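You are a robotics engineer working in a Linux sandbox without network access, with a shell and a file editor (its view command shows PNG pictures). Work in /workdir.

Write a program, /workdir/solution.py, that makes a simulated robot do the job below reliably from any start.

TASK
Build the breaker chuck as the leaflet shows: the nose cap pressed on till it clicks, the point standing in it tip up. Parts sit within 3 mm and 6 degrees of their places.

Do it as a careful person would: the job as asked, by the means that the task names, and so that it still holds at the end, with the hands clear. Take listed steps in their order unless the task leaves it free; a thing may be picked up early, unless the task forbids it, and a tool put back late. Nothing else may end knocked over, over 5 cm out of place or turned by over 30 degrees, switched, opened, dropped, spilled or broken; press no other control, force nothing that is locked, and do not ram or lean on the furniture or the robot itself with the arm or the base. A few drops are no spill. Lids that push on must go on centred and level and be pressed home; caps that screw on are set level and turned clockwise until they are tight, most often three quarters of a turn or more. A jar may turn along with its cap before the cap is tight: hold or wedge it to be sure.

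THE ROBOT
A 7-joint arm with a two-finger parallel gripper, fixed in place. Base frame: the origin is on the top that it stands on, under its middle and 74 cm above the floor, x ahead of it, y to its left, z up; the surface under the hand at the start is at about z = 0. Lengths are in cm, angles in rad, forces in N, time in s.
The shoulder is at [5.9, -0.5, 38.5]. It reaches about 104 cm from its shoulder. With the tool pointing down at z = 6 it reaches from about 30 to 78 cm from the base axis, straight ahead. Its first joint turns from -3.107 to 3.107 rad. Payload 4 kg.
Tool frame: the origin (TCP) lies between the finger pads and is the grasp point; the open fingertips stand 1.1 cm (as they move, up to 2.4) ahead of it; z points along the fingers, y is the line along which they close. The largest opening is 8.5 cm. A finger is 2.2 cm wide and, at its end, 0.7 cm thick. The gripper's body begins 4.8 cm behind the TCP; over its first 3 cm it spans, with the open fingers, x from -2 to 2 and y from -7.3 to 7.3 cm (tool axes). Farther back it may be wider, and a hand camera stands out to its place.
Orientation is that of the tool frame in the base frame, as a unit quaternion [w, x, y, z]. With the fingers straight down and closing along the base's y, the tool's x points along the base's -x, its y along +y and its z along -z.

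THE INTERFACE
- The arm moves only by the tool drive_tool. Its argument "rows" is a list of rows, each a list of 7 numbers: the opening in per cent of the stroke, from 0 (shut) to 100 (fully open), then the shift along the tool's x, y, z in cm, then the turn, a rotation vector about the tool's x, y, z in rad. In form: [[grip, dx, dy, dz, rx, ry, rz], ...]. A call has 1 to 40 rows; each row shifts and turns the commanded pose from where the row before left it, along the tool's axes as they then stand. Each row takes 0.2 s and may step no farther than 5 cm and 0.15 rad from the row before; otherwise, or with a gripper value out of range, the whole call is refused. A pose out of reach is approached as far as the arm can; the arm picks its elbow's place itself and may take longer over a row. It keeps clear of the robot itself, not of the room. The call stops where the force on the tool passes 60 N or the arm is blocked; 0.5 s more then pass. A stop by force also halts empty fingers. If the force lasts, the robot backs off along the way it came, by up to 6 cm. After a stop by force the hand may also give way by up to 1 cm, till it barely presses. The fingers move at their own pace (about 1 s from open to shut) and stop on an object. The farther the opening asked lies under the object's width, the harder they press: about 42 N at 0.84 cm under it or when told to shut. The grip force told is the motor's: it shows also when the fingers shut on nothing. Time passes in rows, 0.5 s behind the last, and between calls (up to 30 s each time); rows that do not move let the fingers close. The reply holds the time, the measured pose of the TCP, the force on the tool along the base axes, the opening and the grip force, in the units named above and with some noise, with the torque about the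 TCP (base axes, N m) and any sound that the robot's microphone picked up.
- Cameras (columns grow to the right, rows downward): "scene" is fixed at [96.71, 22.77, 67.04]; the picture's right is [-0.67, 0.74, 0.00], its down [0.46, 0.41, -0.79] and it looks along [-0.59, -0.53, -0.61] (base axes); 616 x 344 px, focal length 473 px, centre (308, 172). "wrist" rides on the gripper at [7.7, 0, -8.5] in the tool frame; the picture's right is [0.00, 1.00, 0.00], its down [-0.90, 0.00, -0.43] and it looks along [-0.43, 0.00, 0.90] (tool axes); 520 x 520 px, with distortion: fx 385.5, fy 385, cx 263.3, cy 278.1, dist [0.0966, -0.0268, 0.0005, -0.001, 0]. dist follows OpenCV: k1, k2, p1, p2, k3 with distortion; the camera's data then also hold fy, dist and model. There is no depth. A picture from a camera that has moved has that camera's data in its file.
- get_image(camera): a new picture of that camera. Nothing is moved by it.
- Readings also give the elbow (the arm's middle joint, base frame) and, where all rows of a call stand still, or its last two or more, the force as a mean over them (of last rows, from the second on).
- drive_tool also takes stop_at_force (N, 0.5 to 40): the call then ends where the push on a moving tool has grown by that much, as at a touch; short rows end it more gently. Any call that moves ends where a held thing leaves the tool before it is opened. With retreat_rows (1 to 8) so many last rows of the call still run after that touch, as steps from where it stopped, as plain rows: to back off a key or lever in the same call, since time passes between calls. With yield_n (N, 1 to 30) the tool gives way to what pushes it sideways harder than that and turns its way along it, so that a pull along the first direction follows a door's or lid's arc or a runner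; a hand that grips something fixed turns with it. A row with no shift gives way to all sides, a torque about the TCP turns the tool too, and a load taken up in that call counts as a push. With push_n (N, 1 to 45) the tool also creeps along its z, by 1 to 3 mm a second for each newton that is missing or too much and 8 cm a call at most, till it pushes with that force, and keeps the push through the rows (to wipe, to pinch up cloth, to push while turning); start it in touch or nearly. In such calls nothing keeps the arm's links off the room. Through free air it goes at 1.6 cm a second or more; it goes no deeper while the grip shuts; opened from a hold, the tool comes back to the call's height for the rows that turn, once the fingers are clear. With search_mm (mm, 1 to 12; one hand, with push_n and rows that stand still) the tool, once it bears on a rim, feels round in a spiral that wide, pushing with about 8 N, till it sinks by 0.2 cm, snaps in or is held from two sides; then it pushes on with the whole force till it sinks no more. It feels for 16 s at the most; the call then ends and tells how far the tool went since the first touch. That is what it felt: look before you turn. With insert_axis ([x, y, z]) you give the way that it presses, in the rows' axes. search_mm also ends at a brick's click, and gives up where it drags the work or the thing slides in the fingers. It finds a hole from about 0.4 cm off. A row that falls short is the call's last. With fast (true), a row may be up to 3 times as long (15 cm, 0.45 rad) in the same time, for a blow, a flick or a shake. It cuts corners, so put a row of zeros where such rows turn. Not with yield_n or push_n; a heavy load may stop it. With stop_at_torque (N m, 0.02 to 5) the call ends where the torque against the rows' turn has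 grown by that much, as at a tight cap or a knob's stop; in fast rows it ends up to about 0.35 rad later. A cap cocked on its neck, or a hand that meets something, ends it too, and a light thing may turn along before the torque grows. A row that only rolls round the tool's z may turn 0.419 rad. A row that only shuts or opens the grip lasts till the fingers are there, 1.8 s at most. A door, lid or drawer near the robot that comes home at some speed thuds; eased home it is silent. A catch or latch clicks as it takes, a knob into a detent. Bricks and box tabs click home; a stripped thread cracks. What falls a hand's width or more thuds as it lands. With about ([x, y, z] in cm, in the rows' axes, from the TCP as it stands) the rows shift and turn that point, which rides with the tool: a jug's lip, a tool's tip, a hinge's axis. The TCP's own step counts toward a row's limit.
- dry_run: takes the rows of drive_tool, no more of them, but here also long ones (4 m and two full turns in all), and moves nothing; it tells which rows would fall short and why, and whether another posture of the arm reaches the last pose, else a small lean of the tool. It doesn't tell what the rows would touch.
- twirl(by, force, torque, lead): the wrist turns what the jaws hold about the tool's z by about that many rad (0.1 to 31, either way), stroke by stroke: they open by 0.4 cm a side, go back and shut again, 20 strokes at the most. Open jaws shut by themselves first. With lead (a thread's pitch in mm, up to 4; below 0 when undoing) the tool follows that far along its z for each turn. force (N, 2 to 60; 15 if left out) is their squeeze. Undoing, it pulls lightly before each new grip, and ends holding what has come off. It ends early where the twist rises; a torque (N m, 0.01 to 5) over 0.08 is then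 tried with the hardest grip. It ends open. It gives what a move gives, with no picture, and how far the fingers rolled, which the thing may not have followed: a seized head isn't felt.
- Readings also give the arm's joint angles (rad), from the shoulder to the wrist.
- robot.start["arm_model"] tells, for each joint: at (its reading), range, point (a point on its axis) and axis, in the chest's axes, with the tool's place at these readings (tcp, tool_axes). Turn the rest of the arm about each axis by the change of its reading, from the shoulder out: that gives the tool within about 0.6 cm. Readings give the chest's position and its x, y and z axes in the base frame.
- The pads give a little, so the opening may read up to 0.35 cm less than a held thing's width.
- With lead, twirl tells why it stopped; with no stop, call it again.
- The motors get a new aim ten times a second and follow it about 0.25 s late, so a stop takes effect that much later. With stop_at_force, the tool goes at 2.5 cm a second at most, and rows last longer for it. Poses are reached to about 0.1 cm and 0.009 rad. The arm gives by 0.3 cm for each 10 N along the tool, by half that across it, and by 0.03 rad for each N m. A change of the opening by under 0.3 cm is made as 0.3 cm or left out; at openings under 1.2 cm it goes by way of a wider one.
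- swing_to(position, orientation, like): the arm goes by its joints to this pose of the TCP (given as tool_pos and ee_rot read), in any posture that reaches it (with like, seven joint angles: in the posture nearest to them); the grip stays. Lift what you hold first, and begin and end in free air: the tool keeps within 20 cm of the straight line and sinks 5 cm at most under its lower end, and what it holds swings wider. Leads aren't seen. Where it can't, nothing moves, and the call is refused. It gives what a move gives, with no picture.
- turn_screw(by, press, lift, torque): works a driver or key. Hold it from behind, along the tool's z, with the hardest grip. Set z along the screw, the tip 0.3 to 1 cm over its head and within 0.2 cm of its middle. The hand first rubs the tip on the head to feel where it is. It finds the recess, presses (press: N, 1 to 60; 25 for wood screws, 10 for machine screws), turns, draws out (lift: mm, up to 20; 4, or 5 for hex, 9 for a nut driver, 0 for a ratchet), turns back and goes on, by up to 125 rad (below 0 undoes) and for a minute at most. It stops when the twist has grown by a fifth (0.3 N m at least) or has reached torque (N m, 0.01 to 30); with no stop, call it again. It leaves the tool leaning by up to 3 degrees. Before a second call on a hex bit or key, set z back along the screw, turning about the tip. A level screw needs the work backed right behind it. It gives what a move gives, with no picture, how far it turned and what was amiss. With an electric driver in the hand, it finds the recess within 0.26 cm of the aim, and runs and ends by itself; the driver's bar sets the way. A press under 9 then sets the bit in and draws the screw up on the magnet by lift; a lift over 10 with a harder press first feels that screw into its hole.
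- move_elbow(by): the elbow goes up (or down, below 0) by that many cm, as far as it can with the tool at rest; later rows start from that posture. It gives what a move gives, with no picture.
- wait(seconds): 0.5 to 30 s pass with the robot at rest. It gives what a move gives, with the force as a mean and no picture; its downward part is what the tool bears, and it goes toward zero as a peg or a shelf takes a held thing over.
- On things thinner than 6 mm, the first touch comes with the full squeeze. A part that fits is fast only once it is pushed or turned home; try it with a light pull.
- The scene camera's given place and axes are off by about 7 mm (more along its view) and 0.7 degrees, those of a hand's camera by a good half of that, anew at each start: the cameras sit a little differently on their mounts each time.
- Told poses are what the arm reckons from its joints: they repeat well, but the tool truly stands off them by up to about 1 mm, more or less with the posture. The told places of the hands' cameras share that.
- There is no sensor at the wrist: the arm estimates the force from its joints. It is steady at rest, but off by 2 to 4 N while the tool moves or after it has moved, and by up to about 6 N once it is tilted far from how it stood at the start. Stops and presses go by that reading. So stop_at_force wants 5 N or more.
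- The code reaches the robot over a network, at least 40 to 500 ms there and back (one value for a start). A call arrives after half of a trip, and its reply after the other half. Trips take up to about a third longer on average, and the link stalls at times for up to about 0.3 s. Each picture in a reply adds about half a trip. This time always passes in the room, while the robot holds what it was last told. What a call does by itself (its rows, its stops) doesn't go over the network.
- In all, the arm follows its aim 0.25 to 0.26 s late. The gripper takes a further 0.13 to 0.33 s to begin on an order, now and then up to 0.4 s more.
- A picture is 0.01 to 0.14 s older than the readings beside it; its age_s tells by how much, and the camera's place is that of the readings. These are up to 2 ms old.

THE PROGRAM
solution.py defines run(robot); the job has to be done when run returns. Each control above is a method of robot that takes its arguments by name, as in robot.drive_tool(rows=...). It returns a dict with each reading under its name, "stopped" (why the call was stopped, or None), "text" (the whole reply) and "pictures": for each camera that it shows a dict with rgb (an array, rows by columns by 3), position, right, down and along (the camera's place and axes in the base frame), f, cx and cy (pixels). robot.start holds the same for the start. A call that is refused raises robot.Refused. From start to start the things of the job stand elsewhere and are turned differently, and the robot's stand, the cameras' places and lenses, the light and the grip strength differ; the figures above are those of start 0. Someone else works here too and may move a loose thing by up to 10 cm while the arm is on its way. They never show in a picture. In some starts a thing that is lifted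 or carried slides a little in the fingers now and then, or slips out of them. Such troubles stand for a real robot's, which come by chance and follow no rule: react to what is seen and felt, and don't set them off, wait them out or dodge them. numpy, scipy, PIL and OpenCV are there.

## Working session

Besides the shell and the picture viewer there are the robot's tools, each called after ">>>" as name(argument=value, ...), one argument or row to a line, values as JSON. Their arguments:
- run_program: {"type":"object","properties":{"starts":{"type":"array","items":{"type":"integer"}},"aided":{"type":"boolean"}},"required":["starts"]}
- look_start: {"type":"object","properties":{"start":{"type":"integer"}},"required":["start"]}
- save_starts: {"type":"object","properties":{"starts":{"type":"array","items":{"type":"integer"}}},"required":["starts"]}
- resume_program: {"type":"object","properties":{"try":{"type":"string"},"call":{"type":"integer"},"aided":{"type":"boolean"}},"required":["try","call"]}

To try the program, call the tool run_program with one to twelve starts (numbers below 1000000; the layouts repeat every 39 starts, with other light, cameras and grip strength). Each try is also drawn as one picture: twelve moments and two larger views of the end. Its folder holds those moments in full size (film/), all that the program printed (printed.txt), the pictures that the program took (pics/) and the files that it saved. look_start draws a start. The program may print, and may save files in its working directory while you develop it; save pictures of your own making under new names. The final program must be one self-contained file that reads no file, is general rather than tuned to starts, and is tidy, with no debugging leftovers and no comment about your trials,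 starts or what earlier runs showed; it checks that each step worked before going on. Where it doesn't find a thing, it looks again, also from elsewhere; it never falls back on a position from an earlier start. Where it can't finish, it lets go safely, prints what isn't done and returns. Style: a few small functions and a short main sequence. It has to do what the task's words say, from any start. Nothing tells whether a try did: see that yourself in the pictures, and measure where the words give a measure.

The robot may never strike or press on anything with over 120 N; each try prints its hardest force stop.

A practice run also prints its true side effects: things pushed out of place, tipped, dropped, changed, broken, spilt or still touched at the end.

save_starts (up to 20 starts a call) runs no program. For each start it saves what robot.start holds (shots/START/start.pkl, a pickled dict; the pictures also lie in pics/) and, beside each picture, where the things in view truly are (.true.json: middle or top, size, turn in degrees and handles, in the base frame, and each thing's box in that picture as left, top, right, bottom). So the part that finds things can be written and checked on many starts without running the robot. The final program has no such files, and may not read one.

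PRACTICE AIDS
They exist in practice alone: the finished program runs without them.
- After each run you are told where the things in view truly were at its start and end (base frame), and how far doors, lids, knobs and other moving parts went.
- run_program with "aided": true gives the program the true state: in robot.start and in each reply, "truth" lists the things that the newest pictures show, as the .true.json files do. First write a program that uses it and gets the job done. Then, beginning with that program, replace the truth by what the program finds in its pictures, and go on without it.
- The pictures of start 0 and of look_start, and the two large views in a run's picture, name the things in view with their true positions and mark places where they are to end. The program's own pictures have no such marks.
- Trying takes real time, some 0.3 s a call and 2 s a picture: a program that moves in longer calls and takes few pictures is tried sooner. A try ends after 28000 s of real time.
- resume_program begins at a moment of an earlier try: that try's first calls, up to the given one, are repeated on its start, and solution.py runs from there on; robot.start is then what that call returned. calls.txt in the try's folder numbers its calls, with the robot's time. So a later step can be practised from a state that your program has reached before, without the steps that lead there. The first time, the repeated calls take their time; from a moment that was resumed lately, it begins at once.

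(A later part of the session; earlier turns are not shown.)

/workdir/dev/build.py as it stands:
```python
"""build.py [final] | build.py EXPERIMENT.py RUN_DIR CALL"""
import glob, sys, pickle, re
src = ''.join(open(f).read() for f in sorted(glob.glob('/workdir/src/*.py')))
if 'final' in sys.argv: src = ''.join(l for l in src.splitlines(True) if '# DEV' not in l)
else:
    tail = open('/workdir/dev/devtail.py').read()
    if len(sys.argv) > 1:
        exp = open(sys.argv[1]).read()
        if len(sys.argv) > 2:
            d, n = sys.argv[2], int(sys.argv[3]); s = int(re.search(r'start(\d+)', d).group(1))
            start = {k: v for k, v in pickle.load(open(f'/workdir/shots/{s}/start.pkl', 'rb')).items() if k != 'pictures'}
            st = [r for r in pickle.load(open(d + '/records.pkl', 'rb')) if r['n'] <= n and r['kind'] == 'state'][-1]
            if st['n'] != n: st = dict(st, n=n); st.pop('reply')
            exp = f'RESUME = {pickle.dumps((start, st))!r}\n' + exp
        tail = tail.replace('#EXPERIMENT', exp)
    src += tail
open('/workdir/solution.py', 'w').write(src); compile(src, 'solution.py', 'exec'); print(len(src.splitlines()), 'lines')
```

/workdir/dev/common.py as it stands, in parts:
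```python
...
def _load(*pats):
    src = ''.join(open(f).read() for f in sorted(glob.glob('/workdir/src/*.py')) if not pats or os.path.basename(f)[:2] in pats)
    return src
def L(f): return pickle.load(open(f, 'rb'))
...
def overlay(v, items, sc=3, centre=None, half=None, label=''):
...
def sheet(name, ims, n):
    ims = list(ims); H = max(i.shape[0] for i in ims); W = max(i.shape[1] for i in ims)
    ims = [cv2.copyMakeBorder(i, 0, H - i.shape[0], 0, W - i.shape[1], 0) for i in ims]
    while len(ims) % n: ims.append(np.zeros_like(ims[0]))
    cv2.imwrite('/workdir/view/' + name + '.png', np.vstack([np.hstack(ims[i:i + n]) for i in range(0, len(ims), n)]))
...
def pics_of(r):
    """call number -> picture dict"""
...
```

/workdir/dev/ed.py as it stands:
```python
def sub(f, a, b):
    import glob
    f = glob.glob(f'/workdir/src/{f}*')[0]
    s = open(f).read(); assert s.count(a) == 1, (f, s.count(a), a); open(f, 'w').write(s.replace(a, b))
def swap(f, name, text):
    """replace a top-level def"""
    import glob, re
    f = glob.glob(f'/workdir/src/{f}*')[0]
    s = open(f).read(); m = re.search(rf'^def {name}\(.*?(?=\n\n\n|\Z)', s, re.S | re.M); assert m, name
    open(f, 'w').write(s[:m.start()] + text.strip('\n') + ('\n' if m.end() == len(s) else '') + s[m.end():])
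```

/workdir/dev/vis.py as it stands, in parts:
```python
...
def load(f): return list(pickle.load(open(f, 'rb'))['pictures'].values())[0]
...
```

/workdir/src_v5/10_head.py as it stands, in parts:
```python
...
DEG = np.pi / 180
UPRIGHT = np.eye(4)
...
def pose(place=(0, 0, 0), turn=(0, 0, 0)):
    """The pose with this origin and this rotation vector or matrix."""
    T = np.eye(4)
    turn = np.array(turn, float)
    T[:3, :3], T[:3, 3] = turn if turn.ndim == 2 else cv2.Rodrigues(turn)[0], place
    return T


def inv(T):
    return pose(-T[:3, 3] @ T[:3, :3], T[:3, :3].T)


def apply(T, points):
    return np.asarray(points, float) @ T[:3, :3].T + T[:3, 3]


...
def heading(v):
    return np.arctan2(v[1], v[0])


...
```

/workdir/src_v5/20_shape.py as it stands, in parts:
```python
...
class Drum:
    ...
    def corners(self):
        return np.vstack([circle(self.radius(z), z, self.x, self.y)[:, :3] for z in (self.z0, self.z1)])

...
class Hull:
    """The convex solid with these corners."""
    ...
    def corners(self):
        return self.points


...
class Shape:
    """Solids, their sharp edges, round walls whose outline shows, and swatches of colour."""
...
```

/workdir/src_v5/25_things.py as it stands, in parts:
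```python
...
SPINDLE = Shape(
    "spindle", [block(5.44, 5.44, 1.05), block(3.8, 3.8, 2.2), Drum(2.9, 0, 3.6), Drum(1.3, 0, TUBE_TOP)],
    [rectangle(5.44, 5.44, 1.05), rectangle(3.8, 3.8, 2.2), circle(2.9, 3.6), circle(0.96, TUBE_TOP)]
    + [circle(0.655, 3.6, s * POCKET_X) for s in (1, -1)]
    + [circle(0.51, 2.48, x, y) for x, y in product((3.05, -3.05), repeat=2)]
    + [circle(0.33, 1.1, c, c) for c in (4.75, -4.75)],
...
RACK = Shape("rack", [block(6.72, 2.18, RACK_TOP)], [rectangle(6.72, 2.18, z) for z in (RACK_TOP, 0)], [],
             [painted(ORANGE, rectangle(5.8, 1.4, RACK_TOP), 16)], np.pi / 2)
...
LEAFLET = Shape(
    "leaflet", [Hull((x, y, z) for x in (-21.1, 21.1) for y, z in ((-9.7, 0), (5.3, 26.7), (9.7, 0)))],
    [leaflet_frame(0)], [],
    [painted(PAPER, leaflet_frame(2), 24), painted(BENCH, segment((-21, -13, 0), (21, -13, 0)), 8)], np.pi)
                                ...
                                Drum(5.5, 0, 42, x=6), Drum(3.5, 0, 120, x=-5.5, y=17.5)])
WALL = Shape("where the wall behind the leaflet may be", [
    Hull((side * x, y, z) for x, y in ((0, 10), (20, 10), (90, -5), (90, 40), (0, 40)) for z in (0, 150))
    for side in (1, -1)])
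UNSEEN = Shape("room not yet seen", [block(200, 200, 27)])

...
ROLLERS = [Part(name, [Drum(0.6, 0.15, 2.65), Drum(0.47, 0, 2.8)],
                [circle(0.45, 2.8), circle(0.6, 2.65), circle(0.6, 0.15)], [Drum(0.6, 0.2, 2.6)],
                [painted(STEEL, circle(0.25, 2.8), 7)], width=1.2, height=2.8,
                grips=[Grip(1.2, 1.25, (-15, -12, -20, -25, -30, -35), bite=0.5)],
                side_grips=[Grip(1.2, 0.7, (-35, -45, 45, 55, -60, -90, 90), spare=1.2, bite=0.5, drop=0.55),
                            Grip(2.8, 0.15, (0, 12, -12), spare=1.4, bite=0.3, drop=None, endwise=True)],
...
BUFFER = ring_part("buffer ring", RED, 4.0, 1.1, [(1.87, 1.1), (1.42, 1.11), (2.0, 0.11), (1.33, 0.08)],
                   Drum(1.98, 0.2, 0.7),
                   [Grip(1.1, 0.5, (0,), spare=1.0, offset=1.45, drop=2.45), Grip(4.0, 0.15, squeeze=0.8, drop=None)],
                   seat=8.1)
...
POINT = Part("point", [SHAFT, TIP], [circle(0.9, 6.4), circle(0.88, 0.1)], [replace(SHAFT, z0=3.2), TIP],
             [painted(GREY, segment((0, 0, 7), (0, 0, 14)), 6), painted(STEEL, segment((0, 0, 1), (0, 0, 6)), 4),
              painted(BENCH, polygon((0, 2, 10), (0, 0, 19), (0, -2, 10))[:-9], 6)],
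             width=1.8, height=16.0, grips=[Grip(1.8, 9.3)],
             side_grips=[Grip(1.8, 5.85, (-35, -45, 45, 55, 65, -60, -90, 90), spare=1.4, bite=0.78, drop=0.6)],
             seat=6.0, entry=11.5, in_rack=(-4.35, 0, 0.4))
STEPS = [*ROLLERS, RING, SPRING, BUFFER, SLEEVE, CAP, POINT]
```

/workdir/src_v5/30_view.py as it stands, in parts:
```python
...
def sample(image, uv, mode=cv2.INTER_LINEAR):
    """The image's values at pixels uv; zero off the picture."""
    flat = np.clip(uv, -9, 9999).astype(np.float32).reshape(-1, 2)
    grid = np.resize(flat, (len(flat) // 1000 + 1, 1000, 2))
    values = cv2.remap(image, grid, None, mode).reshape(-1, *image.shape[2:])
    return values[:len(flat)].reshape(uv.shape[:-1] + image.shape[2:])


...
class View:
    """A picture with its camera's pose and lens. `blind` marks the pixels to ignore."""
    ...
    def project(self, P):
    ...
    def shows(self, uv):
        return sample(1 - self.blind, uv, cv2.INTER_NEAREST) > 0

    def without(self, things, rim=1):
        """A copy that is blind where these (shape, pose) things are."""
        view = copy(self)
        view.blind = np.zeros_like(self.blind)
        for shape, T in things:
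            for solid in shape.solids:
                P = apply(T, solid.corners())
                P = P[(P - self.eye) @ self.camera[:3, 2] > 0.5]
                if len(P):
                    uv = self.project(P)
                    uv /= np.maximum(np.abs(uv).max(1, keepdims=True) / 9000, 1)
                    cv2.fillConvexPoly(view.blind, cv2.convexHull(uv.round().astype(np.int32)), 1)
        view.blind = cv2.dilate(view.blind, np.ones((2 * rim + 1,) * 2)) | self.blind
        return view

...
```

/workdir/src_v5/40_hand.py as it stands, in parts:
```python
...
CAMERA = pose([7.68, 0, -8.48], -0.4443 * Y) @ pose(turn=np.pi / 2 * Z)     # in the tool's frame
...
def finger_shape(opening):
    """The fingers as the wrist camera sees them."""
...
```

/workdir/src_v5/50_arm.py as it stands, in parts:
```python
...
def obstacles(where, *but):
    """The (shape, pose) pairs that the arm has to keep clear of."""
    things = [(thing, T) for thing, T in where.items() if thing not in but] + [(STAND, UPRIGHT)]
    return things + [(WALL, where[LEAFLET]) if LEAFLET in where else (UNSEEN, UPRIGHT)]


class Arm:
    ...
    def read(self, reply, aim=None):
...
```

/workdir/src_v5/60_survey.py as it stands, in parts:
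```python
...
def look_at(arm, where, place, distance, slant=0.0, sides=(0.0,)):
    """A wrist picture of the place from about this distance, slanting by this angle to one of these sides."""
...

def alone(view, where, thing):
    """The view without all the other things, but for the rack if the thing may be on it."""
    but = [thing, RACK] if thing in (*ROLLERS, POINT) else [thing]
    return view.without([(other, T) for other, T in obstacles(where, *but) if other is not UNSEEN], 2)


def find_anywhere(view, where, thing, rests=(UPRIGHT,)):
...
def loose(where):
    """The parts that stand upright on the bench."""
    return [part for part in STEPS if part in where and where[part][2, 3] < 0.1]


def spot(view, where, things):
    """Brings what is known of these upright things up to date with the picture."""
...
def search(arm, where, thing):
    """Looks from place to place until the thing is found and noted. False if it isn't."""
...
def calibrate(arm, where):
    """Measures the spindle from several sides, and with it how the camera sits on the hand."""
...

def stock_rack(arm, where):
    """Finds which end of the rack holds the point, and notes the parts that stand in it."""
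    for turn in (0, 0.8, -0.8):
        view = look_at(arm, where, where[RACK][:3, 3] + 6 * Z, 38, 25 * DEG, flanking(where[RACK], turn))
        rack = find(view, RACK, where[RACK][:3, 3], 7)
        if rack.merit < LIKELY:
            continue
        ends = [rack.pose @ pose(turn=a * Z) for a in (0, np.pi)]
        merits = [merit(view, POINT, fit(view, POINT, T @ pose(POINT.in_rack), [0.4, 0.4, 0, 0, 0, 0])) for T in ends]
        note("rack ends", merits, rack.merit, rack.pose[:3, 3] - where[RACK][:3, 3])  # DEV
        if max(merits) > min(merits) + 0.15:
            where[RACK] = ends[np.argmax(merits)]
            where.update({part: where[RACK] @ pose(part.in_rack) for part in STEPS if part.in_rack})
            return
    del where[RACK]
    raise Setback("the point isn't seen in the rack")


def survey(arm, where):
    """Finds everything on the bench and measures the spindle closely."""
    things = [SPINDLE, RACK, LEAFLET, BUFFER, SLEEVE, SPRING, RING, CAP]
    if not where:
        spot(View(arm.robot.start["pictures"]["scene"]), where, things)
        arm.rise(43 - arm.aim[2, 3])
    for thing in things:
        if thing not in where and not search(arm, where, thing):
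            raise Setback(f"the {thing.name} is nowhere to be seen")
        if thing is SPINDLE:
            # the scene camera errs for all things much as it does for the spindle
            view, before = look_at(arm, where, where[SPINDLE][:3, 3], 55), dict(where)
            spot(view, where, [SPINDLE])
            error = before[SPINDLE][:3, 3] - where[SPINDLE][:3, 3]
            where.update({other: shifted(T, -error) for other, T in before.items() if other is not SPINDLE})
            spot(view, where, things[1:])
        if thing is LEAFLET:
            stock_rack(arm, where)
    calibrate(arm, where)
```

View /workdir/runs/026_start59/film.png

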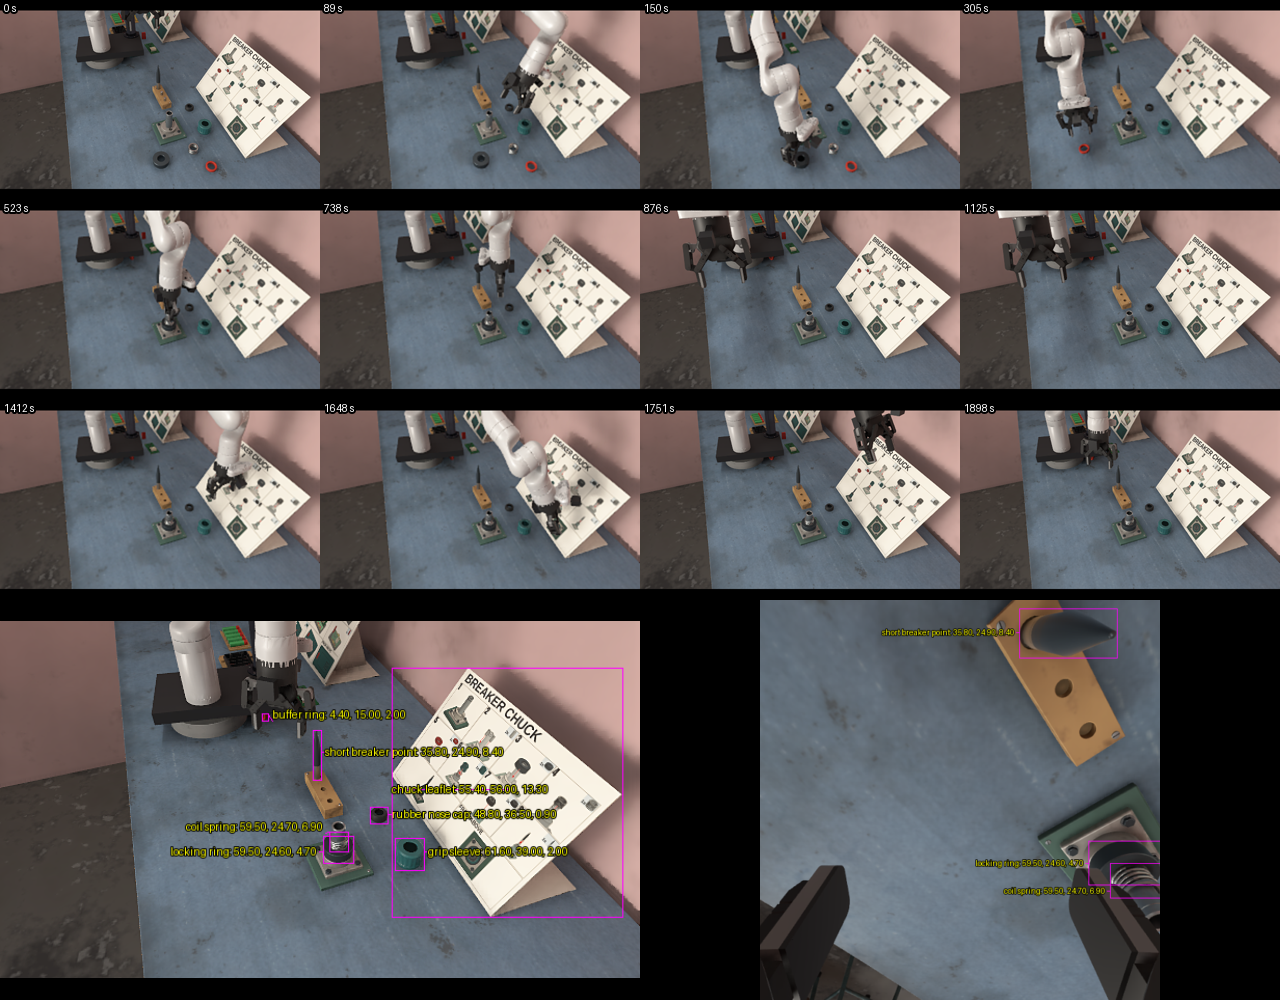

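```bash
cd /workdir; cat > dev/k3.py <<'EOF'
from common import *
exec(_load()); note = record = lambda *a, **k: None
np.set_printoptions(precision=1, suppress=True, linewidth=250)
ims=[]
for s in range(39):
    st=L(f'shots/{s}/start.pkl'); v=View(st['pictures']['scene']); where={}
    spot(v,where,[SPINDLE,RACK,LEAFLET])
    T=json.load(open(glob.glob(f'shots/{s}/pics/*scene*.true.json')[0]))['things']
    pt=[t for t in T if 'point' in t['name']][0]
    R=where[RACK]
    if np.linalg.norm(apply(R,POINT.in_rack)[:2]-pt['centre'][:2])>np.linalg.norm(apply(R@pose(turn=np.pi*Z),POINT.in_rack)[:2]-pt['centre'][:2]): R=R@pose(turn=np.pi*Z)
    B=R@pose(turn=-9*DEG*Z)
    # bench extent along y of the bench frame, at several x
    out=[]
    for x in (-15,0,55,70):
        ys=np.arange(-45,70,.5); P=apply(B,np.c_[x+0*ys,ys,0*ys]); uv=v.project(P); c=sample(v.colour,uv); ok=(np.abs(c[:,0]-c[:,1])<.1)&v.shows(uv)
        i=np.flatnonzero(np.convolve(ok,np.ones(3),'same')>2.5)
        out.append((ys[i.min()],ys[i.max()]) if len(i) else (np.nan,)*2)
    Lf=inv(B)@where[LEAFLET]
    parts=np.array([apply(inv(B),t['centre']) for t in T if t['centre'][2]<2.5 and any(k in t['name'] for k in('ring','sleeve','cap'))])
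    print(s,'spindle',(inv(B)@where[SPINDLE])[:2,3],'leaf',Lf[:2,3],round(heading(Lf[:3,0])/DEG),'bench',np.ravel(out),'parts y',parts[:,1].min().round(),parts[:,1].max().round())
    if s in (0,4,7,13,18,20): ims.append(overlay(v,[apply(B,np.c_[np.linspace(-60,100,300),np.full(300,y),np.zeros(300)]) for y in (40,-29)],1,label=str(s)))
sheet('a',ims,2)
EOF
python dev/k3.py
```

```text
0 spindle [19.  -1.1] leaf [14.1 29.8] 11 bench [  8.   38.   -9.   17.5 -33.5  49.   -2.   46. ] parts y -6.0 17.0
1 spindle [19.2 -1.1] leaf [ 9.  26.8] 14 bench [-44.5  16.5 -42.   13.5   1.   43.5   nan   nan] parts y -18.0 7.0
2 spindle [19.6 -1.1] leaf [21.4 28.1] -5 bench [-44.5  37.5 -42.5  19.5  12.5  28.    nan   nan] parts y -17.0 12.0
3 spindle [19.6 -1.1] leaf [ 8.4 27.5] 1 bench [-44.5  18.5 -42.5  17.    6.   49.   29.   29. ] parts y -2.0 10.0
4 spindle [19.7 -1.1] leaf [17.5 30.1] 4 bench [-44.5  31.5 -43.   18.5 -11.5  50.5  24.   41. ] parts y -16.0 12.0
5 spindle [19.7 -1.2] leaf [11.2 25. ] -1 bench [-44.5  20.  -42.5  14.5   6.   48.    nan   nan] parts y -18.0 9.0
6 spindle [19.2 -1.2] leaf [17.  30.1] 6 bench [-35.   39.  -42.5  40.  -33.5  42.5  11.   51. ] parts y -12.0 19.0
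7 spindle [19.1 -1.1] leaf [18.7 28.9] 6 bench [-22.   38.5 -42.   40.5 -33.5  32.  -31.   44. ] parts y -14.0 12.0
8 spindle [19.6 -1.1] leaf [ 6.8 25.1] -4 bench [-20.   16.  -42.5  15.    4.   49.    nan   nan] parts y -11.0 6.0
9 spindle [19.3 -1.1] leaf [17.  31.2] 8 bench [ 33.5  35.5 -13.   36.  -34.5  41.  -32.   54. ] parts y -2.0 11.0
10 spindle [19.4 -1. ] leaf [11.6 29.5] 6 bench [-44.5  22.  -42.   17.5  -6.5  49.5  28.5  33. ] parts y -19.0 12.0
11 spindle [19.5 -1.1] leaf [14.  26.3] -3 bench [-19.5  26.  -42.5  16.5   1.   50.5  20.   36. ] parts y -12.0 14.0
12 spindle [20.1 -1.5] leaf [12.7 29.1] 8 bench [-44.5  23.5 -43.   17.  -11.   50.   18.5  39. ] parts y -14.0 9.0
13 spindle [19.4 -1.2] leaf [ 8.1 29. ] 10 bench [ -5.5  39.  -19.5  17.  -34.   50.   -1.   38. ] parts y -16.0 21.0
14 spindle [19.1 -1. ] leaf [ 6.1 28. ] 15 bench [-39.5  14.5 -29.5  15.    3.   50.    nan   nan] parts y -3.0 14.0
15 spindle [19.1 -1.2] leaf [13.6 27.8] 0 bench [-44.   28.5 -41.5  17.    6.5  49.5  24.   25.5] parts y -18.0 17.0
16 spindle [19.4 -1.1] leaf [14.  28.1] 11 bench [-44.5  24.  -42.5  14.5  -1.5  49.5  35.   52. ] parts y -10.0 11.0
17 spindle [19.2 -1. ] leaf [12.4 29.2] 6 bench [-44.   25.5 -41.5  17.   -3.   49.   20.   33.5] parts y -11.0 9.0
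18 spindle [19.  -0.7] leaf [11.6 23.5] -1 bench [-43.  17. -41.   8.   8.  50.  nan  nan] parts y -8.0 33.0
19 spindle [19.4 -1.1] leaf [18.4 29.1] 10 bench [-21.5  34.  -42.5  15.  -24.5  50.5  -4.   52.5] parts y -6.0 12.0
20 spindle [19.9 -0.9] leaf [15.2 31. ] 9 bench [-44.5  27.5 -43.   18.    nan   nan   nan   nan] parts y -8.0 12.0
21 spindle [19.4 -1.2] leaf [ 9.2 28.8] 4 bench [-44.5  20.5 -42.   17.5 -10.   49.5  20.   50.5] parts y -15.0 9.0
22 spindle [19.4 -1.1] leaf [ 6.9 26.6] 8 bench [-44.5  14.5 -42.5  15.   15.   45.    nan   nan] parts y -13.0 19.0
23 spindle [19.4 -1. ] leaf [14.2 30.6] 9 bench [-44.5  26.  -42.5  17.5 -26.5  50.    3.5  52. ] parts y -12.0 7.0
24 spindle [19.7 -1.2] leaf [22.  30.8] 12 bench [-44.5  34.  -42.5  19.    2.5  44.5   nan   nan] parts y -18.0 11.0
25 spindle [19.4 -1.1] leaf [10.7 26.4] 25 bench [-12.5  38.5 -26.    9.5 -34.   49.   -5.5  51.5] parts y -12.0 29.0
26 spindle [19.1 -1. ] leaf [14.8 29.5] 6 bench [-44.   25.  -41.5  17.    nan   nan   nan   nan] parts y -9.0 13.0
27 spindle [19.5 -1. ] leaf [ 9.6 24.5] -1 bench [-44.5  17.  -42.   14.   10.   43.5   nan   nan] parts y -19.0 14.0
28 spindle [19.4 -0.9] leaf [ 8.7 29.1] 13 bench [-44.5  17.  -42.5  16.   -8.5  50.5  48.5  48.5] parts y -5.0 14.0
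29 spindle [17.5 -1.5] leaf [17.3 30.6] 4 bench [-44.5  27.  -43.5  19.    8.   44.    nan   nan] parts y -10.0 14.0
30 spindle [19.6 -1.1] leaf [25.  27.5] 10 bench [-44.5  35.5 -42.5  19.5  -2.5  50.   30.5  52.5] parts y -14.0 8.0
31 spindle [19.3 -1.1] leaf [13.8 29.5] 6 bench [ -1.5  39.  -21.   17.5 -34.   49.5   5.   52. ] parts y -3.0 13.0
32 spindle [19.3 -1. ] leaf [13.6 28.9] 13 bench [-44.5  24.  -42.   14.5 -15.   49.5  12.   52. ] parts y -11.0 10.0
33 spindle [19.5 -1.2] leaf [20.9 29.2] 2 bench [-44.5  36.5 -42.   18.  -10.5  48.5  19.   50.5] parts y -18.0 12.0
34 spindle [18.8 -1.1] leaf [13.6 27.5] -3 bench [-43.5  26.  -41.5  17.   13.5  32.5   nan   nan] parts y -7.0 11.0
35 spindle [19.6 -1. ] leaf [19.4 30.5] 8 bench [-44.5  32.5 -42.5  17.    4.   49.5  50.   51.5] parts y -9.0 12.0
36 spindle [19.3 -0.9] leaf [19.6 26.5] -8 bench [-44.5  36.  -42.   18.5 -18.5  50.    1.5  49.5] parts y -11.0 10.0
37 spindle [19.5 -1.1] leaf [19.  26.2] 18 bench [  2.5  38.5 -10.5  41.  -34.   47.5 -32.   51. ] parts y -12.0 7.0
38 spindle [19.4 -1. ] leaf [14.5 30.4] 9 bench [-44.5  26.  -42.5  17.5  24.5  49.5   nan   nan] parts y -8.0 13.0
```

View /workdir/view/a.png

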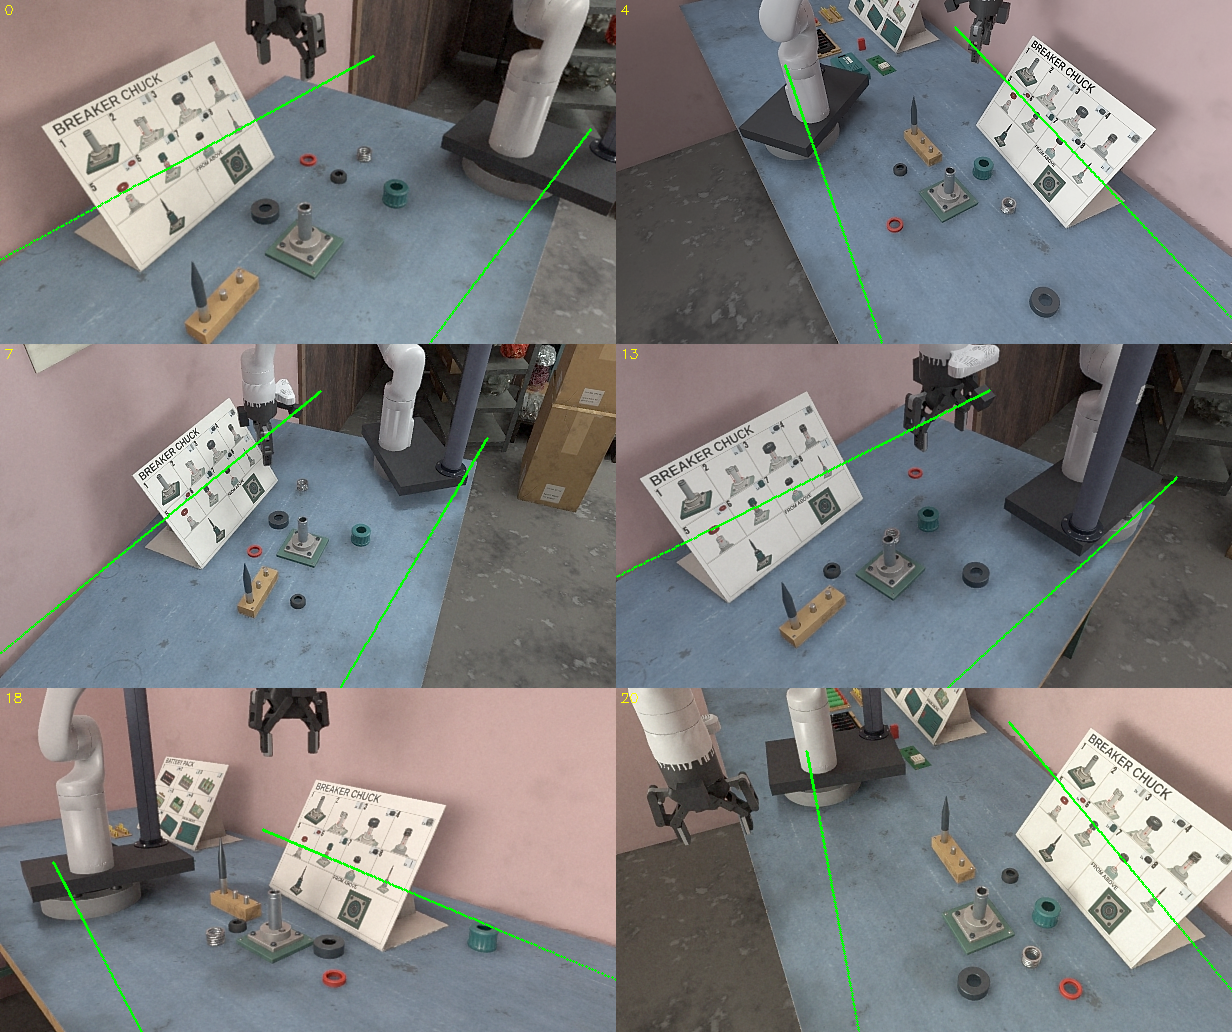

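```bash
cd /workdir; cat > dev/k4.py <<'EOF'
from common import *
exec(_load()); note = record = lambda *a, **k: None
np.set_printoptions(precision=1, suppress=True, linewidth=250)
ims=[]
for s in (4,18,20,12,32,14):
    st=L(f'shots/{s}/start.pkl'); v=View(st['pictures']['scene']); where={}
    spot(v,where,[SPINDLE,RACK,LEAFLET]); R=where[RACK]
    if apply(inv(R),where[LEAFLET][:3,3])[1]<0: R=R@pose(turn=np.pi*Z)
    print(s,'robot',inv(R)[:2,3])
    ims.append(overlay(v,[apply(R,np.c_[np.linspace(-90,100,300),np.full(300,y),np.zeros(300)]) for y in (40.5,-42,10)]+[apply(R,np.c_[np.full(150,x),np.linspace(-42,40,150),np.zeros(150)]) for x in (-30,-50)],1,label=str(s)))
sheet('a',ims,2)
EOF
python dev/k4.py
```

```text
4 robot [-23.9 -27. ]
18 robot [-29.9 -19.3]
20 robot [-42.5 -21.7]
12 robot [-32.5 -21.7]
32 robot [-40.8 -29. ]
14 robot [-31.5 -26.2]
```

View /workdir/view/a.png

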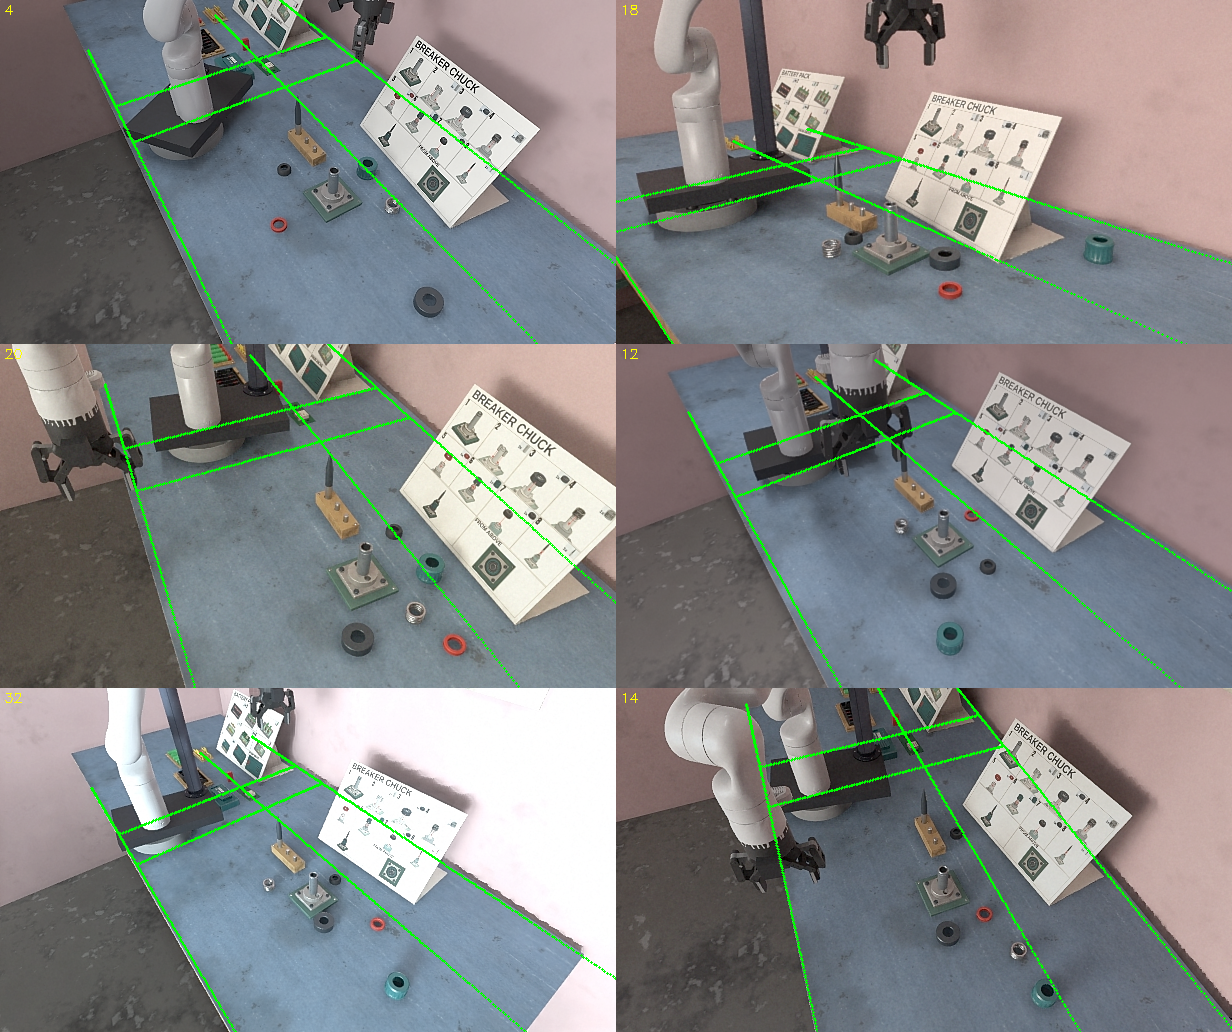

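```bash
cd /workdir; cat > /tmp/e1.py <<'EOF'
exec(open('/workdir/dev/ed.py').read())
s=open('/workdir/src/25_things.py').read()
i=s.index('WALL = Shape('); j=s.index('UNSEEN = ')
s=s[:i]+'''WALL = Shape("wall along the rack, and the next workplace", [
    Hull(product((-60, 120), (40, 70), (0, 150))), Hull(product((-100, -45), (0, 40), (0, 28)))])
'''+s[j:]
open('/workdir/src/25_things.py','w').write(s)
sub('50','''    return things + [(WALL, where[LEAFLET]) if LEAFLET in where else (UNSEEN, UPRIGHT)]
''','''    if RACK not in where or LEAFLET not in where:
        return things + [(UNSEEN, UPRIGHT)]
    behind = apply(inv(where[RACK]), where[LEAFLET][:3, 3])[1] > 0
    return things + [(WALL, where[RACK] @ pose(turn=(0 if behind else np.pi) * Z))]
''')
sub('30','''                P = apply(T, solid.corners())
                P = P[(P - self.eye) @ self.camera[:3, 2] > 0.5]
                if len(P):
''','''                P = self.in_front(apply(T, solid.corners()))
                if len(P):
''')
sub('30','''    def without(self, things, rim=1):''','''    def in_front(self, corners):
        """Corners of that part of a convex solid which lies in front of the camera."""
        depth = (corners - self.eye) @ self.camera[:3, 2] - 2
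        front, back = corners[depth > 0], corners[depth <= 0, None]
        share = depth[depth > 0] / (depth[depth > 0] - depth[depth <= 0, None])
        return np.vstack([front, *(front + share[..., None] * (back - front))])

    def without(self, things, rim=1):''')
sub('60','''        if thing not in where and not search(arm, where, thing):
''','''        if thing not in where and not search(arm, where, thing) and thing not in STEPS:
''')
EOF
python /tmp/e1.py; cat > dev/k5.py <<'EOF'
from common import *
exec(_load()); note = record = lambda *a, **k: None
things = {t.name: t for t in [SPINDLE, RACK, LEAFLET, *STEPS]}
d='runs/026_start59'; P=pics_of(d); ims=[]
for n in [n for n in P.calls if 176<=n<=232][:16]:
    st=[r for r in L(d+'/records.pkl') if r['kind']=='state' and r['n']<=n][-1]
    v=View(P[n]); where={things[k]:T for k,T in st['where'].items()}
    if 'wrist' not in P[n]['file']: continue
    tool=v.camera@inv(CAMERA); v.camera=tool@st['mount']; v=v.without([(finger_shape(8.5),tool)])
    v=alone(v,where,BUFFER); im=v.rgb[:,:,::-1].copy(); im[v.blind>0]*=[.3,.3,1]
    ims.append(cv2.resize(im.astype(np.uint8),None,fx=.45,fy=.45))
sheet('a',ims,5)
EOF
python dev/k5.py
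```

```text
(no output)
```

View /workdir/view/a.png

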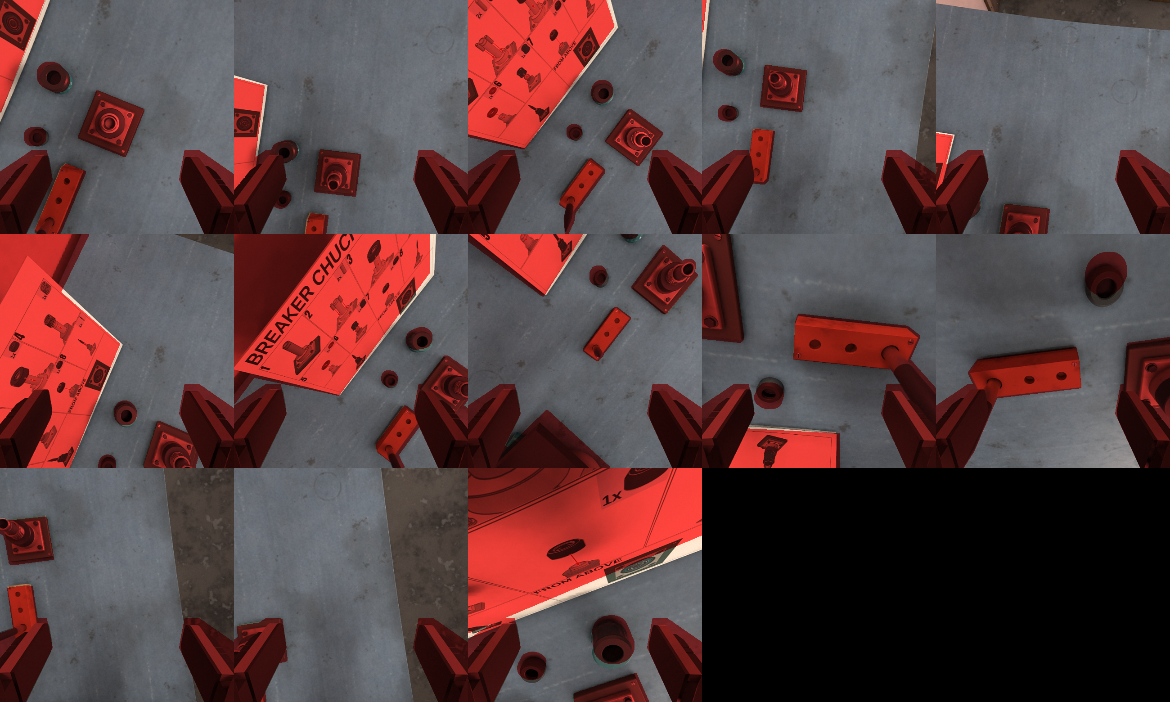

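```bash
cd /workdir; cat > /tmp/e1.py <<'EOF'
exec(open('/workdir/dev/ed.py').read())
sub('60','''            stock_rack(arm, where)
    calibrate(arm, where)
''','''            stock_rack(arm, where)
    calibrate(arm, where)
    with suppress(Setback):
        view = look_at(arm, where, apply(where[LEAFLET], [0, -6, 8]), 55, 25 * DEG, [heading(-where[LEAFLET][:3, 1])])
        spot(view, where, [LEAFLET, *loose(where)])
''')
swap('60','alone','''
def alone(view, where, thing):
    """The view without all the other things, but for those that the thing may stand on or before."""
    but = [thing, UNSEEN] + [RACK] * (thing in (*ROLLERS, POINT)) + [WALL] * (thing is LEAFLET)
    return view.without([(other, T) for other, T in obstacles(where) if other not in but], 2)
''')
EOF
python /tmp/e1.py; python dev/build.py
```

```text
1505 lines
```

>>> run_program(
  starts=[96,98,103,72,74,75,76,78,116,80,81,102],
)

```text
start 96: the program ran to its end; ended at 431 s after 230 calls; force stops 0; side effects: none; picture: runs/027_start96/film.png
truly, at the start (base frame, cm): locking roller middle [25.3, 25.6, 3.4], turned 9.0 degrees; locking roller middle [29.5, 26.3, 3.4], turned 9.0 degrees; locking ring middle [53.0, 31.3, 1.1], turned 79.0 degrees; coil spring middle [37.0, 15.3, 1.2], turned -86.0 degrees; buffer ring middle [61.8, 25.7, 0.6], turned 4.0 degrees; grip sleeve middle [68.5, 56.8, 2.0], turned -12.0 degrees; short breaker point middle [20.8, 24.9, 8.4], turned 9.0 degrees; rubber nose cap middle [34.4, 21.4, 0.9], turned -162.0 degrees; chuck leaflet middle [38.1, 48.9, 13.3], turned 0.0 degrees
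truly, at the end (base frame, cm): locking ring middle [44.5, 24.7, 4.7], turned 134.0 degrees; grip sleeve middle [44.6, 24.5, 7.7], turned 42.0 degrees; short breaker point middle [44.5, 24.6, 14.0], turned -81.0 degrees; rubber nose cap middle [44.5, 24.6, 10.7], turned 147.0 degrees; chuck leaflet middle [38.1, 48.9, 13.3], turned 0.0 degrees
The chuck is built.
calls 230 cpu 36

start 98: the program ran to its end; ended at 640 s after 329 calls; force stops 0; side effects: none; picture: runs/027_start98/film.png
truly, at the start (base frame, cm): locking roller middle [40.3, 25.6, 3.4], turned 9.0 degrees; locking roller middle [44.5, 26.3, 3.4], turned 9.0 degrees; locking ring middle [72.5, 18.9, 1.1], turned 18.0 degrees; coil spring middle [70.3, 31.5, 1.2], turned -172.0 degrees; buffer ring middle [78.3, 35.9, 0.6], turned 70.0 degrees; grip sleeve middle [61.6, 39.0, 2.0], turned 89.0 degrees; short breaker point middle [35.8, 24.9, 8.4], turned 9.0 degrees; rubber nose cap middle [48.8, 36.5, 0.9], turned 13.0 degrees
truly, at the end (base frame, cm): locking ring middle [59.6, 24.6, 4.7], turned 12.0 degrees; grip sleeve middle [59.6, 24.7, 7.7], turned 67.0 degrees; short breaker point middle [59.5, 24.6, 14.0], turned 69.0 degrees; rubber nose cap middle [59.5, 24.6, 10.7], turned -7.0 degrees
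[33] SETBACK the first locking roller slipped in the fingers 
[58] SETBACK the first locking roller slipped in the fingers 
[197] SETBACK the buffer ring isn't where it should be in the hand 
The chuck is built.
calls 329 cpu 54

start 103: the program ran to its end; ended at 470 s after 240 calls; force stops 0; side effects: none; picture: runs/027_start103/film.png
truly, at the start (base frame, cm): locking roller middle [63.8, 34.7, 3.4], turned -126.0 degrees; locking roller middle [61.4, 31.3, 3.4], turned -126.0 degrees; locking ring middle [51.7, -18.4, 1.1], turned 120.0 degrees; coil spring middle [39.4, 3.8, 1.2], turned -20.0 degrees; buffer ring middle [39.6, 28.2, 0.6], turned -40.0 degrees; grip sleeve middle [42.2, -10.6, 2.0], turned -30.0 degrees; short breaker point middle [66.5, 38.4, 8.4], turned -126.0 degrees; rubber nose cap middle [52.8, 32.7, 0.9], turned -67.0 degrees; chuck leaflet middle [75.0, 8.8, 13.3], turned -110.0 degrees
truly, at the end (base frame, cm): locking ring middle [49.6, 21.8, 4.7], turned 174.0 degrees; grip sleeve middle [49.6, 21.8, 7.7], turned 54.0 degrees; short breaker point middle [49.5, 21.9, 14.0], turned -126.0 degrees; rubber nose cap middle [49.6, 21.9, 10.7], turned -74.0 degrees
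The chuck is built.
calls 240 cpu 52

start 72: the program ran to its end; ended at 425 s after 226 calls; force stops 0; side effects: none; picture: runs/027_start72/film.png
truly, at the start (base frame, cm): locking roller middle [40.3, 25.6, 3.4], turned 9.0 degrees; locking roller middle [44.5, 26.3, 3.4], turned 9.0 degrees; locking ring middle [67.7, 37.1, 1.1], turned -72.0 degrees; coil spring middle [50.4, 23.9, 1.2], turned -107.0 degrees; buffer ring middle [43.6, 34.8, 0.6], turned 163.0 degrees; grip sleeve middle [88.9, 28.1, 2.0], turned -24.0 degrees; short breaker point middle [35.8, 24.9, 8.4], turned 9.0 degrees; rubber nose cap middle [58.6, 7.3, 0.9], turned 44.0 degrees; chuck leaflet middle [60.5, 55.4, 13.3], turned 3.0 degrees
truly, at the end (base frame, cm): locking ring middle [59.6, 24.6, 4.7], turned -79.0 degrees; grip sleeve middle [59.5, 24.7, 7.7], turned -120.0 degrees; short breaker point middle [59.5, 24.6, 14.0], turned 69.0 degrees; rubber nose cap middle [59.5, 24.6, 10.7], turned 53.0 degrees
The chuck is built.
calls 226 cpu 38

start 74: the program ran to its end; ended at 500 s after 230 calls; force stops 0; side effects: none; picture: runs/027_start74/film.png
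truly, at the start (base frame, cm): locking roller middle [30.3, 25.6, 3.4], turned 9.0 degrees; locking roller middle [34.5, 26.3, 3.4], turned 9.0 degrees; locking ring middle [30.8, 35.7, 1.1], turned 145.0 degrees; coil spring middle [60.6, 16.2, 1.2], turned -73.0 degrees; buffer ring middle [70.2, 32.6, 0.6], turned -51.0 degrees; grip sleeve middle [52.4, 37.3, 2.0], turned -27.0 degrees; short breaker point middle [25.8, 24.9, 8.4], turned 9.0 degrees; rubber nose cap middle [16.6, 17.0, 0.9], turned 28.0 degrees
truly, at the end (base frame, cm): locking ring middle [49.6, 24.6, 4.7], turned 109.0 degrees; grip sleeve middle [49.6, 24.6, 7.7], turned -18.0 degrees; short breaker point middle [49.5, 24.6, 14.0], turned -81.0 degrees; rubber nose cap middle [49.5, 24.6, 10.7], turned -158.0 degrees
The chuck is built.
calls 230 cpu 37

start 75: the program ran to its end; ended at 445 s after 232 calls; force stops 0; side effects: none; picture: runs/027_start75/film.png
truly, at the start (base frame, cm): locking roller middle [30.3, 25.6, 3.4], turned 9.0 degrees; locking roller middle [34.5, 26.3, 3.4], turned 9.0 degrees; locking ring middle [62.8, 19.6, 1.1], turned -25.0 degrees; coil spring middle [41.1, 35.4, 1.2], turned 1.0 degrees; buffer ring middle [46.8, 14.0, 0.6], turned 19.0 degrees; grip sleeve middle [73.3, 24.0, 2.0], turned -50.0 degrees; short breaker point middle [25.8, 24.9, 8.4], turned 9.0 degrees; rubber nose cap middle [25.5, 34.6, 0.9], turned 37.0 degrees; chuck leaflet middle [50.1, 52.1, 13.3], turned -8.0 degrees
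truly, at the end (base frame, cm): locking ring middle [49.5, 24.7, 4.7], turned 14.0 degrees; grip sleeve middle [49.5, 24.7, 7.7], turned -26.0 degrees; short breaker point middle [49.5, 24.6, 14.0], turned -81.0 degrees; rubber nose cap middle [49.5, 24.6, 10.7], turned 2.0 degrees
The chuck is built.
calls 232 cpu 37

start 76: the program ran to its end; ended at 523 s after 223 calls; force stops 0; side effects: none; picture: runs/027_start76/film.png
truly, at the start (base frame, cm): locking roller middle [39.5, 36.3, 3.4], turned 9.0 degrees; locking ring middle [71.0, 39.7, 1.1], turned -176.0 degrees; coil spring middle [75.0, 23.4, 1.2], turned 170.0 degrees; buffer ring middle [66.9, 28.6, 0.6], turned -128.0 degrees; grip sleeve middle [85.0, 39.7, 2.0], turned -60.0 degrees; short breaker point middle [30.8, 34.9, 8.4], turned 9.0 degrees; rubber nose cap middle [35.0, 42.1, 0.9], turned -153.0 degrees
truly, at the end (base frame, cm): locking ring middle [54.5, 34.6, 4.7], turned 175.0 degrees; grip sleeve middle [54.6, 34.5, 7.7], turned 53.0 degrees; short breaker point middle [54.5, 34.6, 14.0], turned 39.0 degrees; rubber nose cap middle [54.5, 34.6, 10.8], turned -134.0 degrees
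The chuck is built.
calls 223 cpu 37

start 78: the program ran to its end; ended at 599 s after 302 calls; force stops 0; side effects: none; picture: runs/027_start78/film.png
truly, at the start (base frame, cm): locking roller middle [69.7, -20.6, 3.4], turned -171.0 degrees; locking roller middle [65.5, -21.3, 3.4], turned -171.0 degrees; locking ring middle [48.7, -32.3, 1.1], turned -19.0 degrees; coil spring middle [18.8, -28.6, 1.2], turned -153.0 degrees; buffer ring middle [28.8, -37.9, 0.6], turned -36.0 degrees; grip sleeve middle [27.1, -14.5, 2.0], turned -75.0 degrees; short breaker point middle [74.2, -19.9, 8.4], turned -171.0 degrees; rubber nose cap middle [29.3, -28.2, 0.9], turned -6.0 degrees
truly, at the end (base frame, cm): locking ring middle [50.4, -19.6, 4.7], turned -55.0 degrees; grip sleeve middle [50.4, -19.6, 7.7], turned -66.0 degrees; short breaker point middle [50.5, -19.6, 14.0], turned -170.0 degrees; rubber nose cap middle [50.5, -19.6, 10.7], turned 79.0 degrees
[177] REFUSED [ 0.09 -0.06 -0.04  2.01 -0.04  0.93  0.15] [-0.9  -0.19  0.    2.12 -0.03  0.96  0.13]
The chuck is built.
calls 301 cpu 66

start 116: the program ran to its end; ended at 434 s after 223 calls; force stops 0; side effects: none; picture: runs/027_start116/film.png
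truly, at the start (base frame, cm): locking roller middle [25.3, 20.6, 3.4], turned 9.0 degrees; locking roller middle [29.5, 21.3, 3.4], turned 9.0 degrees; locking ring middle [57.8, 32.4, 1.1], turned -147.0 degrees; coil spring middle [62.6, 11.9, 1.2], turned -53.0 degrees; buffer ring middle [68.0, 25.2, 0.6], turned 66.0 degrees; grip sleeve middle [45.8, 32.4, 2.0], turned -22.0 degrees; short breaker point middle [20.8, 19.9, 8.4], turned 9.0 degrees; rubber nose cap middle [35.8, 32.0, 0.9], turned -108.0 degrees; chuck leaflet middle [39.5, 51.1, 13.3], turned 9.0 degrees
truly, at the end (base frame, cm): locking ring middle [44.6, 19.5, 4.7], turned 132.0 degrees; grip sleeve middle [44.5, 19.6, 7.7], turned -28.0 degrees; short breaker point middle [44.5, 19.6, 14.0], turned -66.0 degrees; rubber nose cap middle [44.5, 19.6, 10.7], turned -130.0 degrees; chuck leaflet middle [39.5, 51.1, 13.3], turned 9.0 degrees
The chuck is built.
calls 223 cpu 37

start 80: the program ran to its end; ended at 523 s after 274 calls; force stops 0; side effects: none; picture: runs/027_start80/film.png
truly, at the start (base frame, cm): locking roller middle [25.3, 35.6, 3.4], turned 9.0 degrees; locking roller middle [29.5, 36.3, 3.4], turned 9.0 degrees; locking ring middle [53.7, 42.7, 1.1], turned 55.0 degrees; coil spring middle [41.1, 47.7, 1.2], turned -110.0 degrees; buffer ring middle [31.3, 18.8, 0.6], turned 144.0 degrees; grip sleeve middle [57.9, 23.2, 2.0], turned 80.0 degrees; short breaker point middle [20.8, 34.9, 8.4], turned 9.0 degrees; rubber nose cap middle [63.2, 36.8, 0.9], turned 131.0 degrees
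truly, at the end (base frame, cm): locking ring middle [44.5, 34.6, 4.7], turned 49.0 degrees; grip sleeve middle [44.5, 34.7, 7.7], turned 104.0 degrees; short breaker point middle [44.5, 34.6, 14.0], turned 35.0 degrees; rubber nose cap middle [44.5, 34.6, 10.7], turned 120.0 degrees
[134] SETBACK the buffer ring slipped in the fingers 
[206] SETBACK the nose cap slipped in the fingers 
The chuck is built.
calls 274 cpu 55

start 81: the program ran to its end; ended at 951 s after 363 calls; force stops 0; side effects: none; picture: runs/027_start81/film.png
truly, at the start (base frame, cm): locking roller middle [35.3, 35.6, 3.4], turned 9.0 degrees; locking roller middle [39.5, 36.3, 3.4], turned 9.0 degrees; locking ring middle [67.3, 34.9, 1.1], turned -68.0 degrees; coil spring middle [76.5, 33.4, 1.2], turned -7.0 degrees; buffer ring middle [58.1, 45.3, 0.6], turned 127.0 degrees; grip sleeve middle [82.7, 45.4, 2.0], turned -116.0 degrees; short breaker point middle [30.8, 34.9, 8.4], turned 9.0 degrees; rubber nose cap middle [23.9, 38.4, 0.9], turned 180.0 degrees
truly, at the end (base frame, cm): locking ring middle [54.5, 34.7, 4.7], turned 10.0 degrees; grip sleeve middle [54.6, 34.5, 7.7], turned -124.0 degrees; short breaker point middle [47.1, 51.4, 0.9], turned -71.0 degrees; rubber nose cap middle [54.5, 34.6, 10.7], turned -126.0 degrees; chuck leaflet middle [43.4, 63.3, 13.3], turned 2.0 degrees
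[85] SETBACK the locking ring slipped in the fingers 
[182] SETBACK the grip sleeve slipped in the fingers 
[278] SETBACK the point slipped in the fingers 
[290] SETBACK the fingers can't get at the point 
[299] SETBACK the fingers can't get at the point 
[308] SETBACK the fingers can't get at the point 
[317] SETBACK the fingers can't get at the point 
[326] SETBACK the fingers can't get at the point 
[335] SETBACK the fingers can't get at the point 
[344] SETBACK the fingers can't get at the point 
[353] SETBACK the fingers can't get at the point 
[362] SETBACK the fingers can't get at the point 
Stopped: the fingers can't get at the point. Not done: point.
calls 363 cpu 99

start 102: the program ran to its end; ended at 500 s after 256 calls; force stops 0; side effects: none; picture: runs/027_start102/film.png
truly, at the start (base frame, cm): locking roller middle [35.3, 35.6, 3.4], turned 9.0 degrees; locking roller middle [39.5, 36.3, 3.4], turned 9.0 degrees; locking ring middle [47.7, 17.9, 1.1], turned 7.0 degrees; coil spring middle [42.6, 46.9, 1.2], turned -12.0 degrees; buffer ring middle [77.3, 34.1, 0.6], turned -73.0 degrees; grip sleeve middle [67.5, 42.0, 2.0], turned -15.0 degrees; short breaker point middle [30.8, 34.9, 8.4], turned 9.0 degrees; rubber nose cap middle [25.2, 28.9, 0.9], turned -56.0 degrees; circuit board middle [-10.4, 38.5, 0.7], turned 12.0 degrees; battery cover middle [-10.7, 27.3, 2.1], turned 9.0 degrees
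truly, at the end (base frame, cm): locking ring middle [54.5, 34.7, 4.7], turned -14.0 degrees; grip sleeve middle [54.6, 34.6, 7.7], turned -10.0 degrees; short breaker point middle [54.5, 34.6, 14.0], turned 41.0 degrees; rubber nose cap middle [54.5, 34.6, 10.7], turned -63.0 degrees
[28] SETBACK the first locking roller slipped in the fingers 
[145] SETBACK the buffer ring slipped in the fingers 
The chuck is built.
calls 256 cpu 39
```

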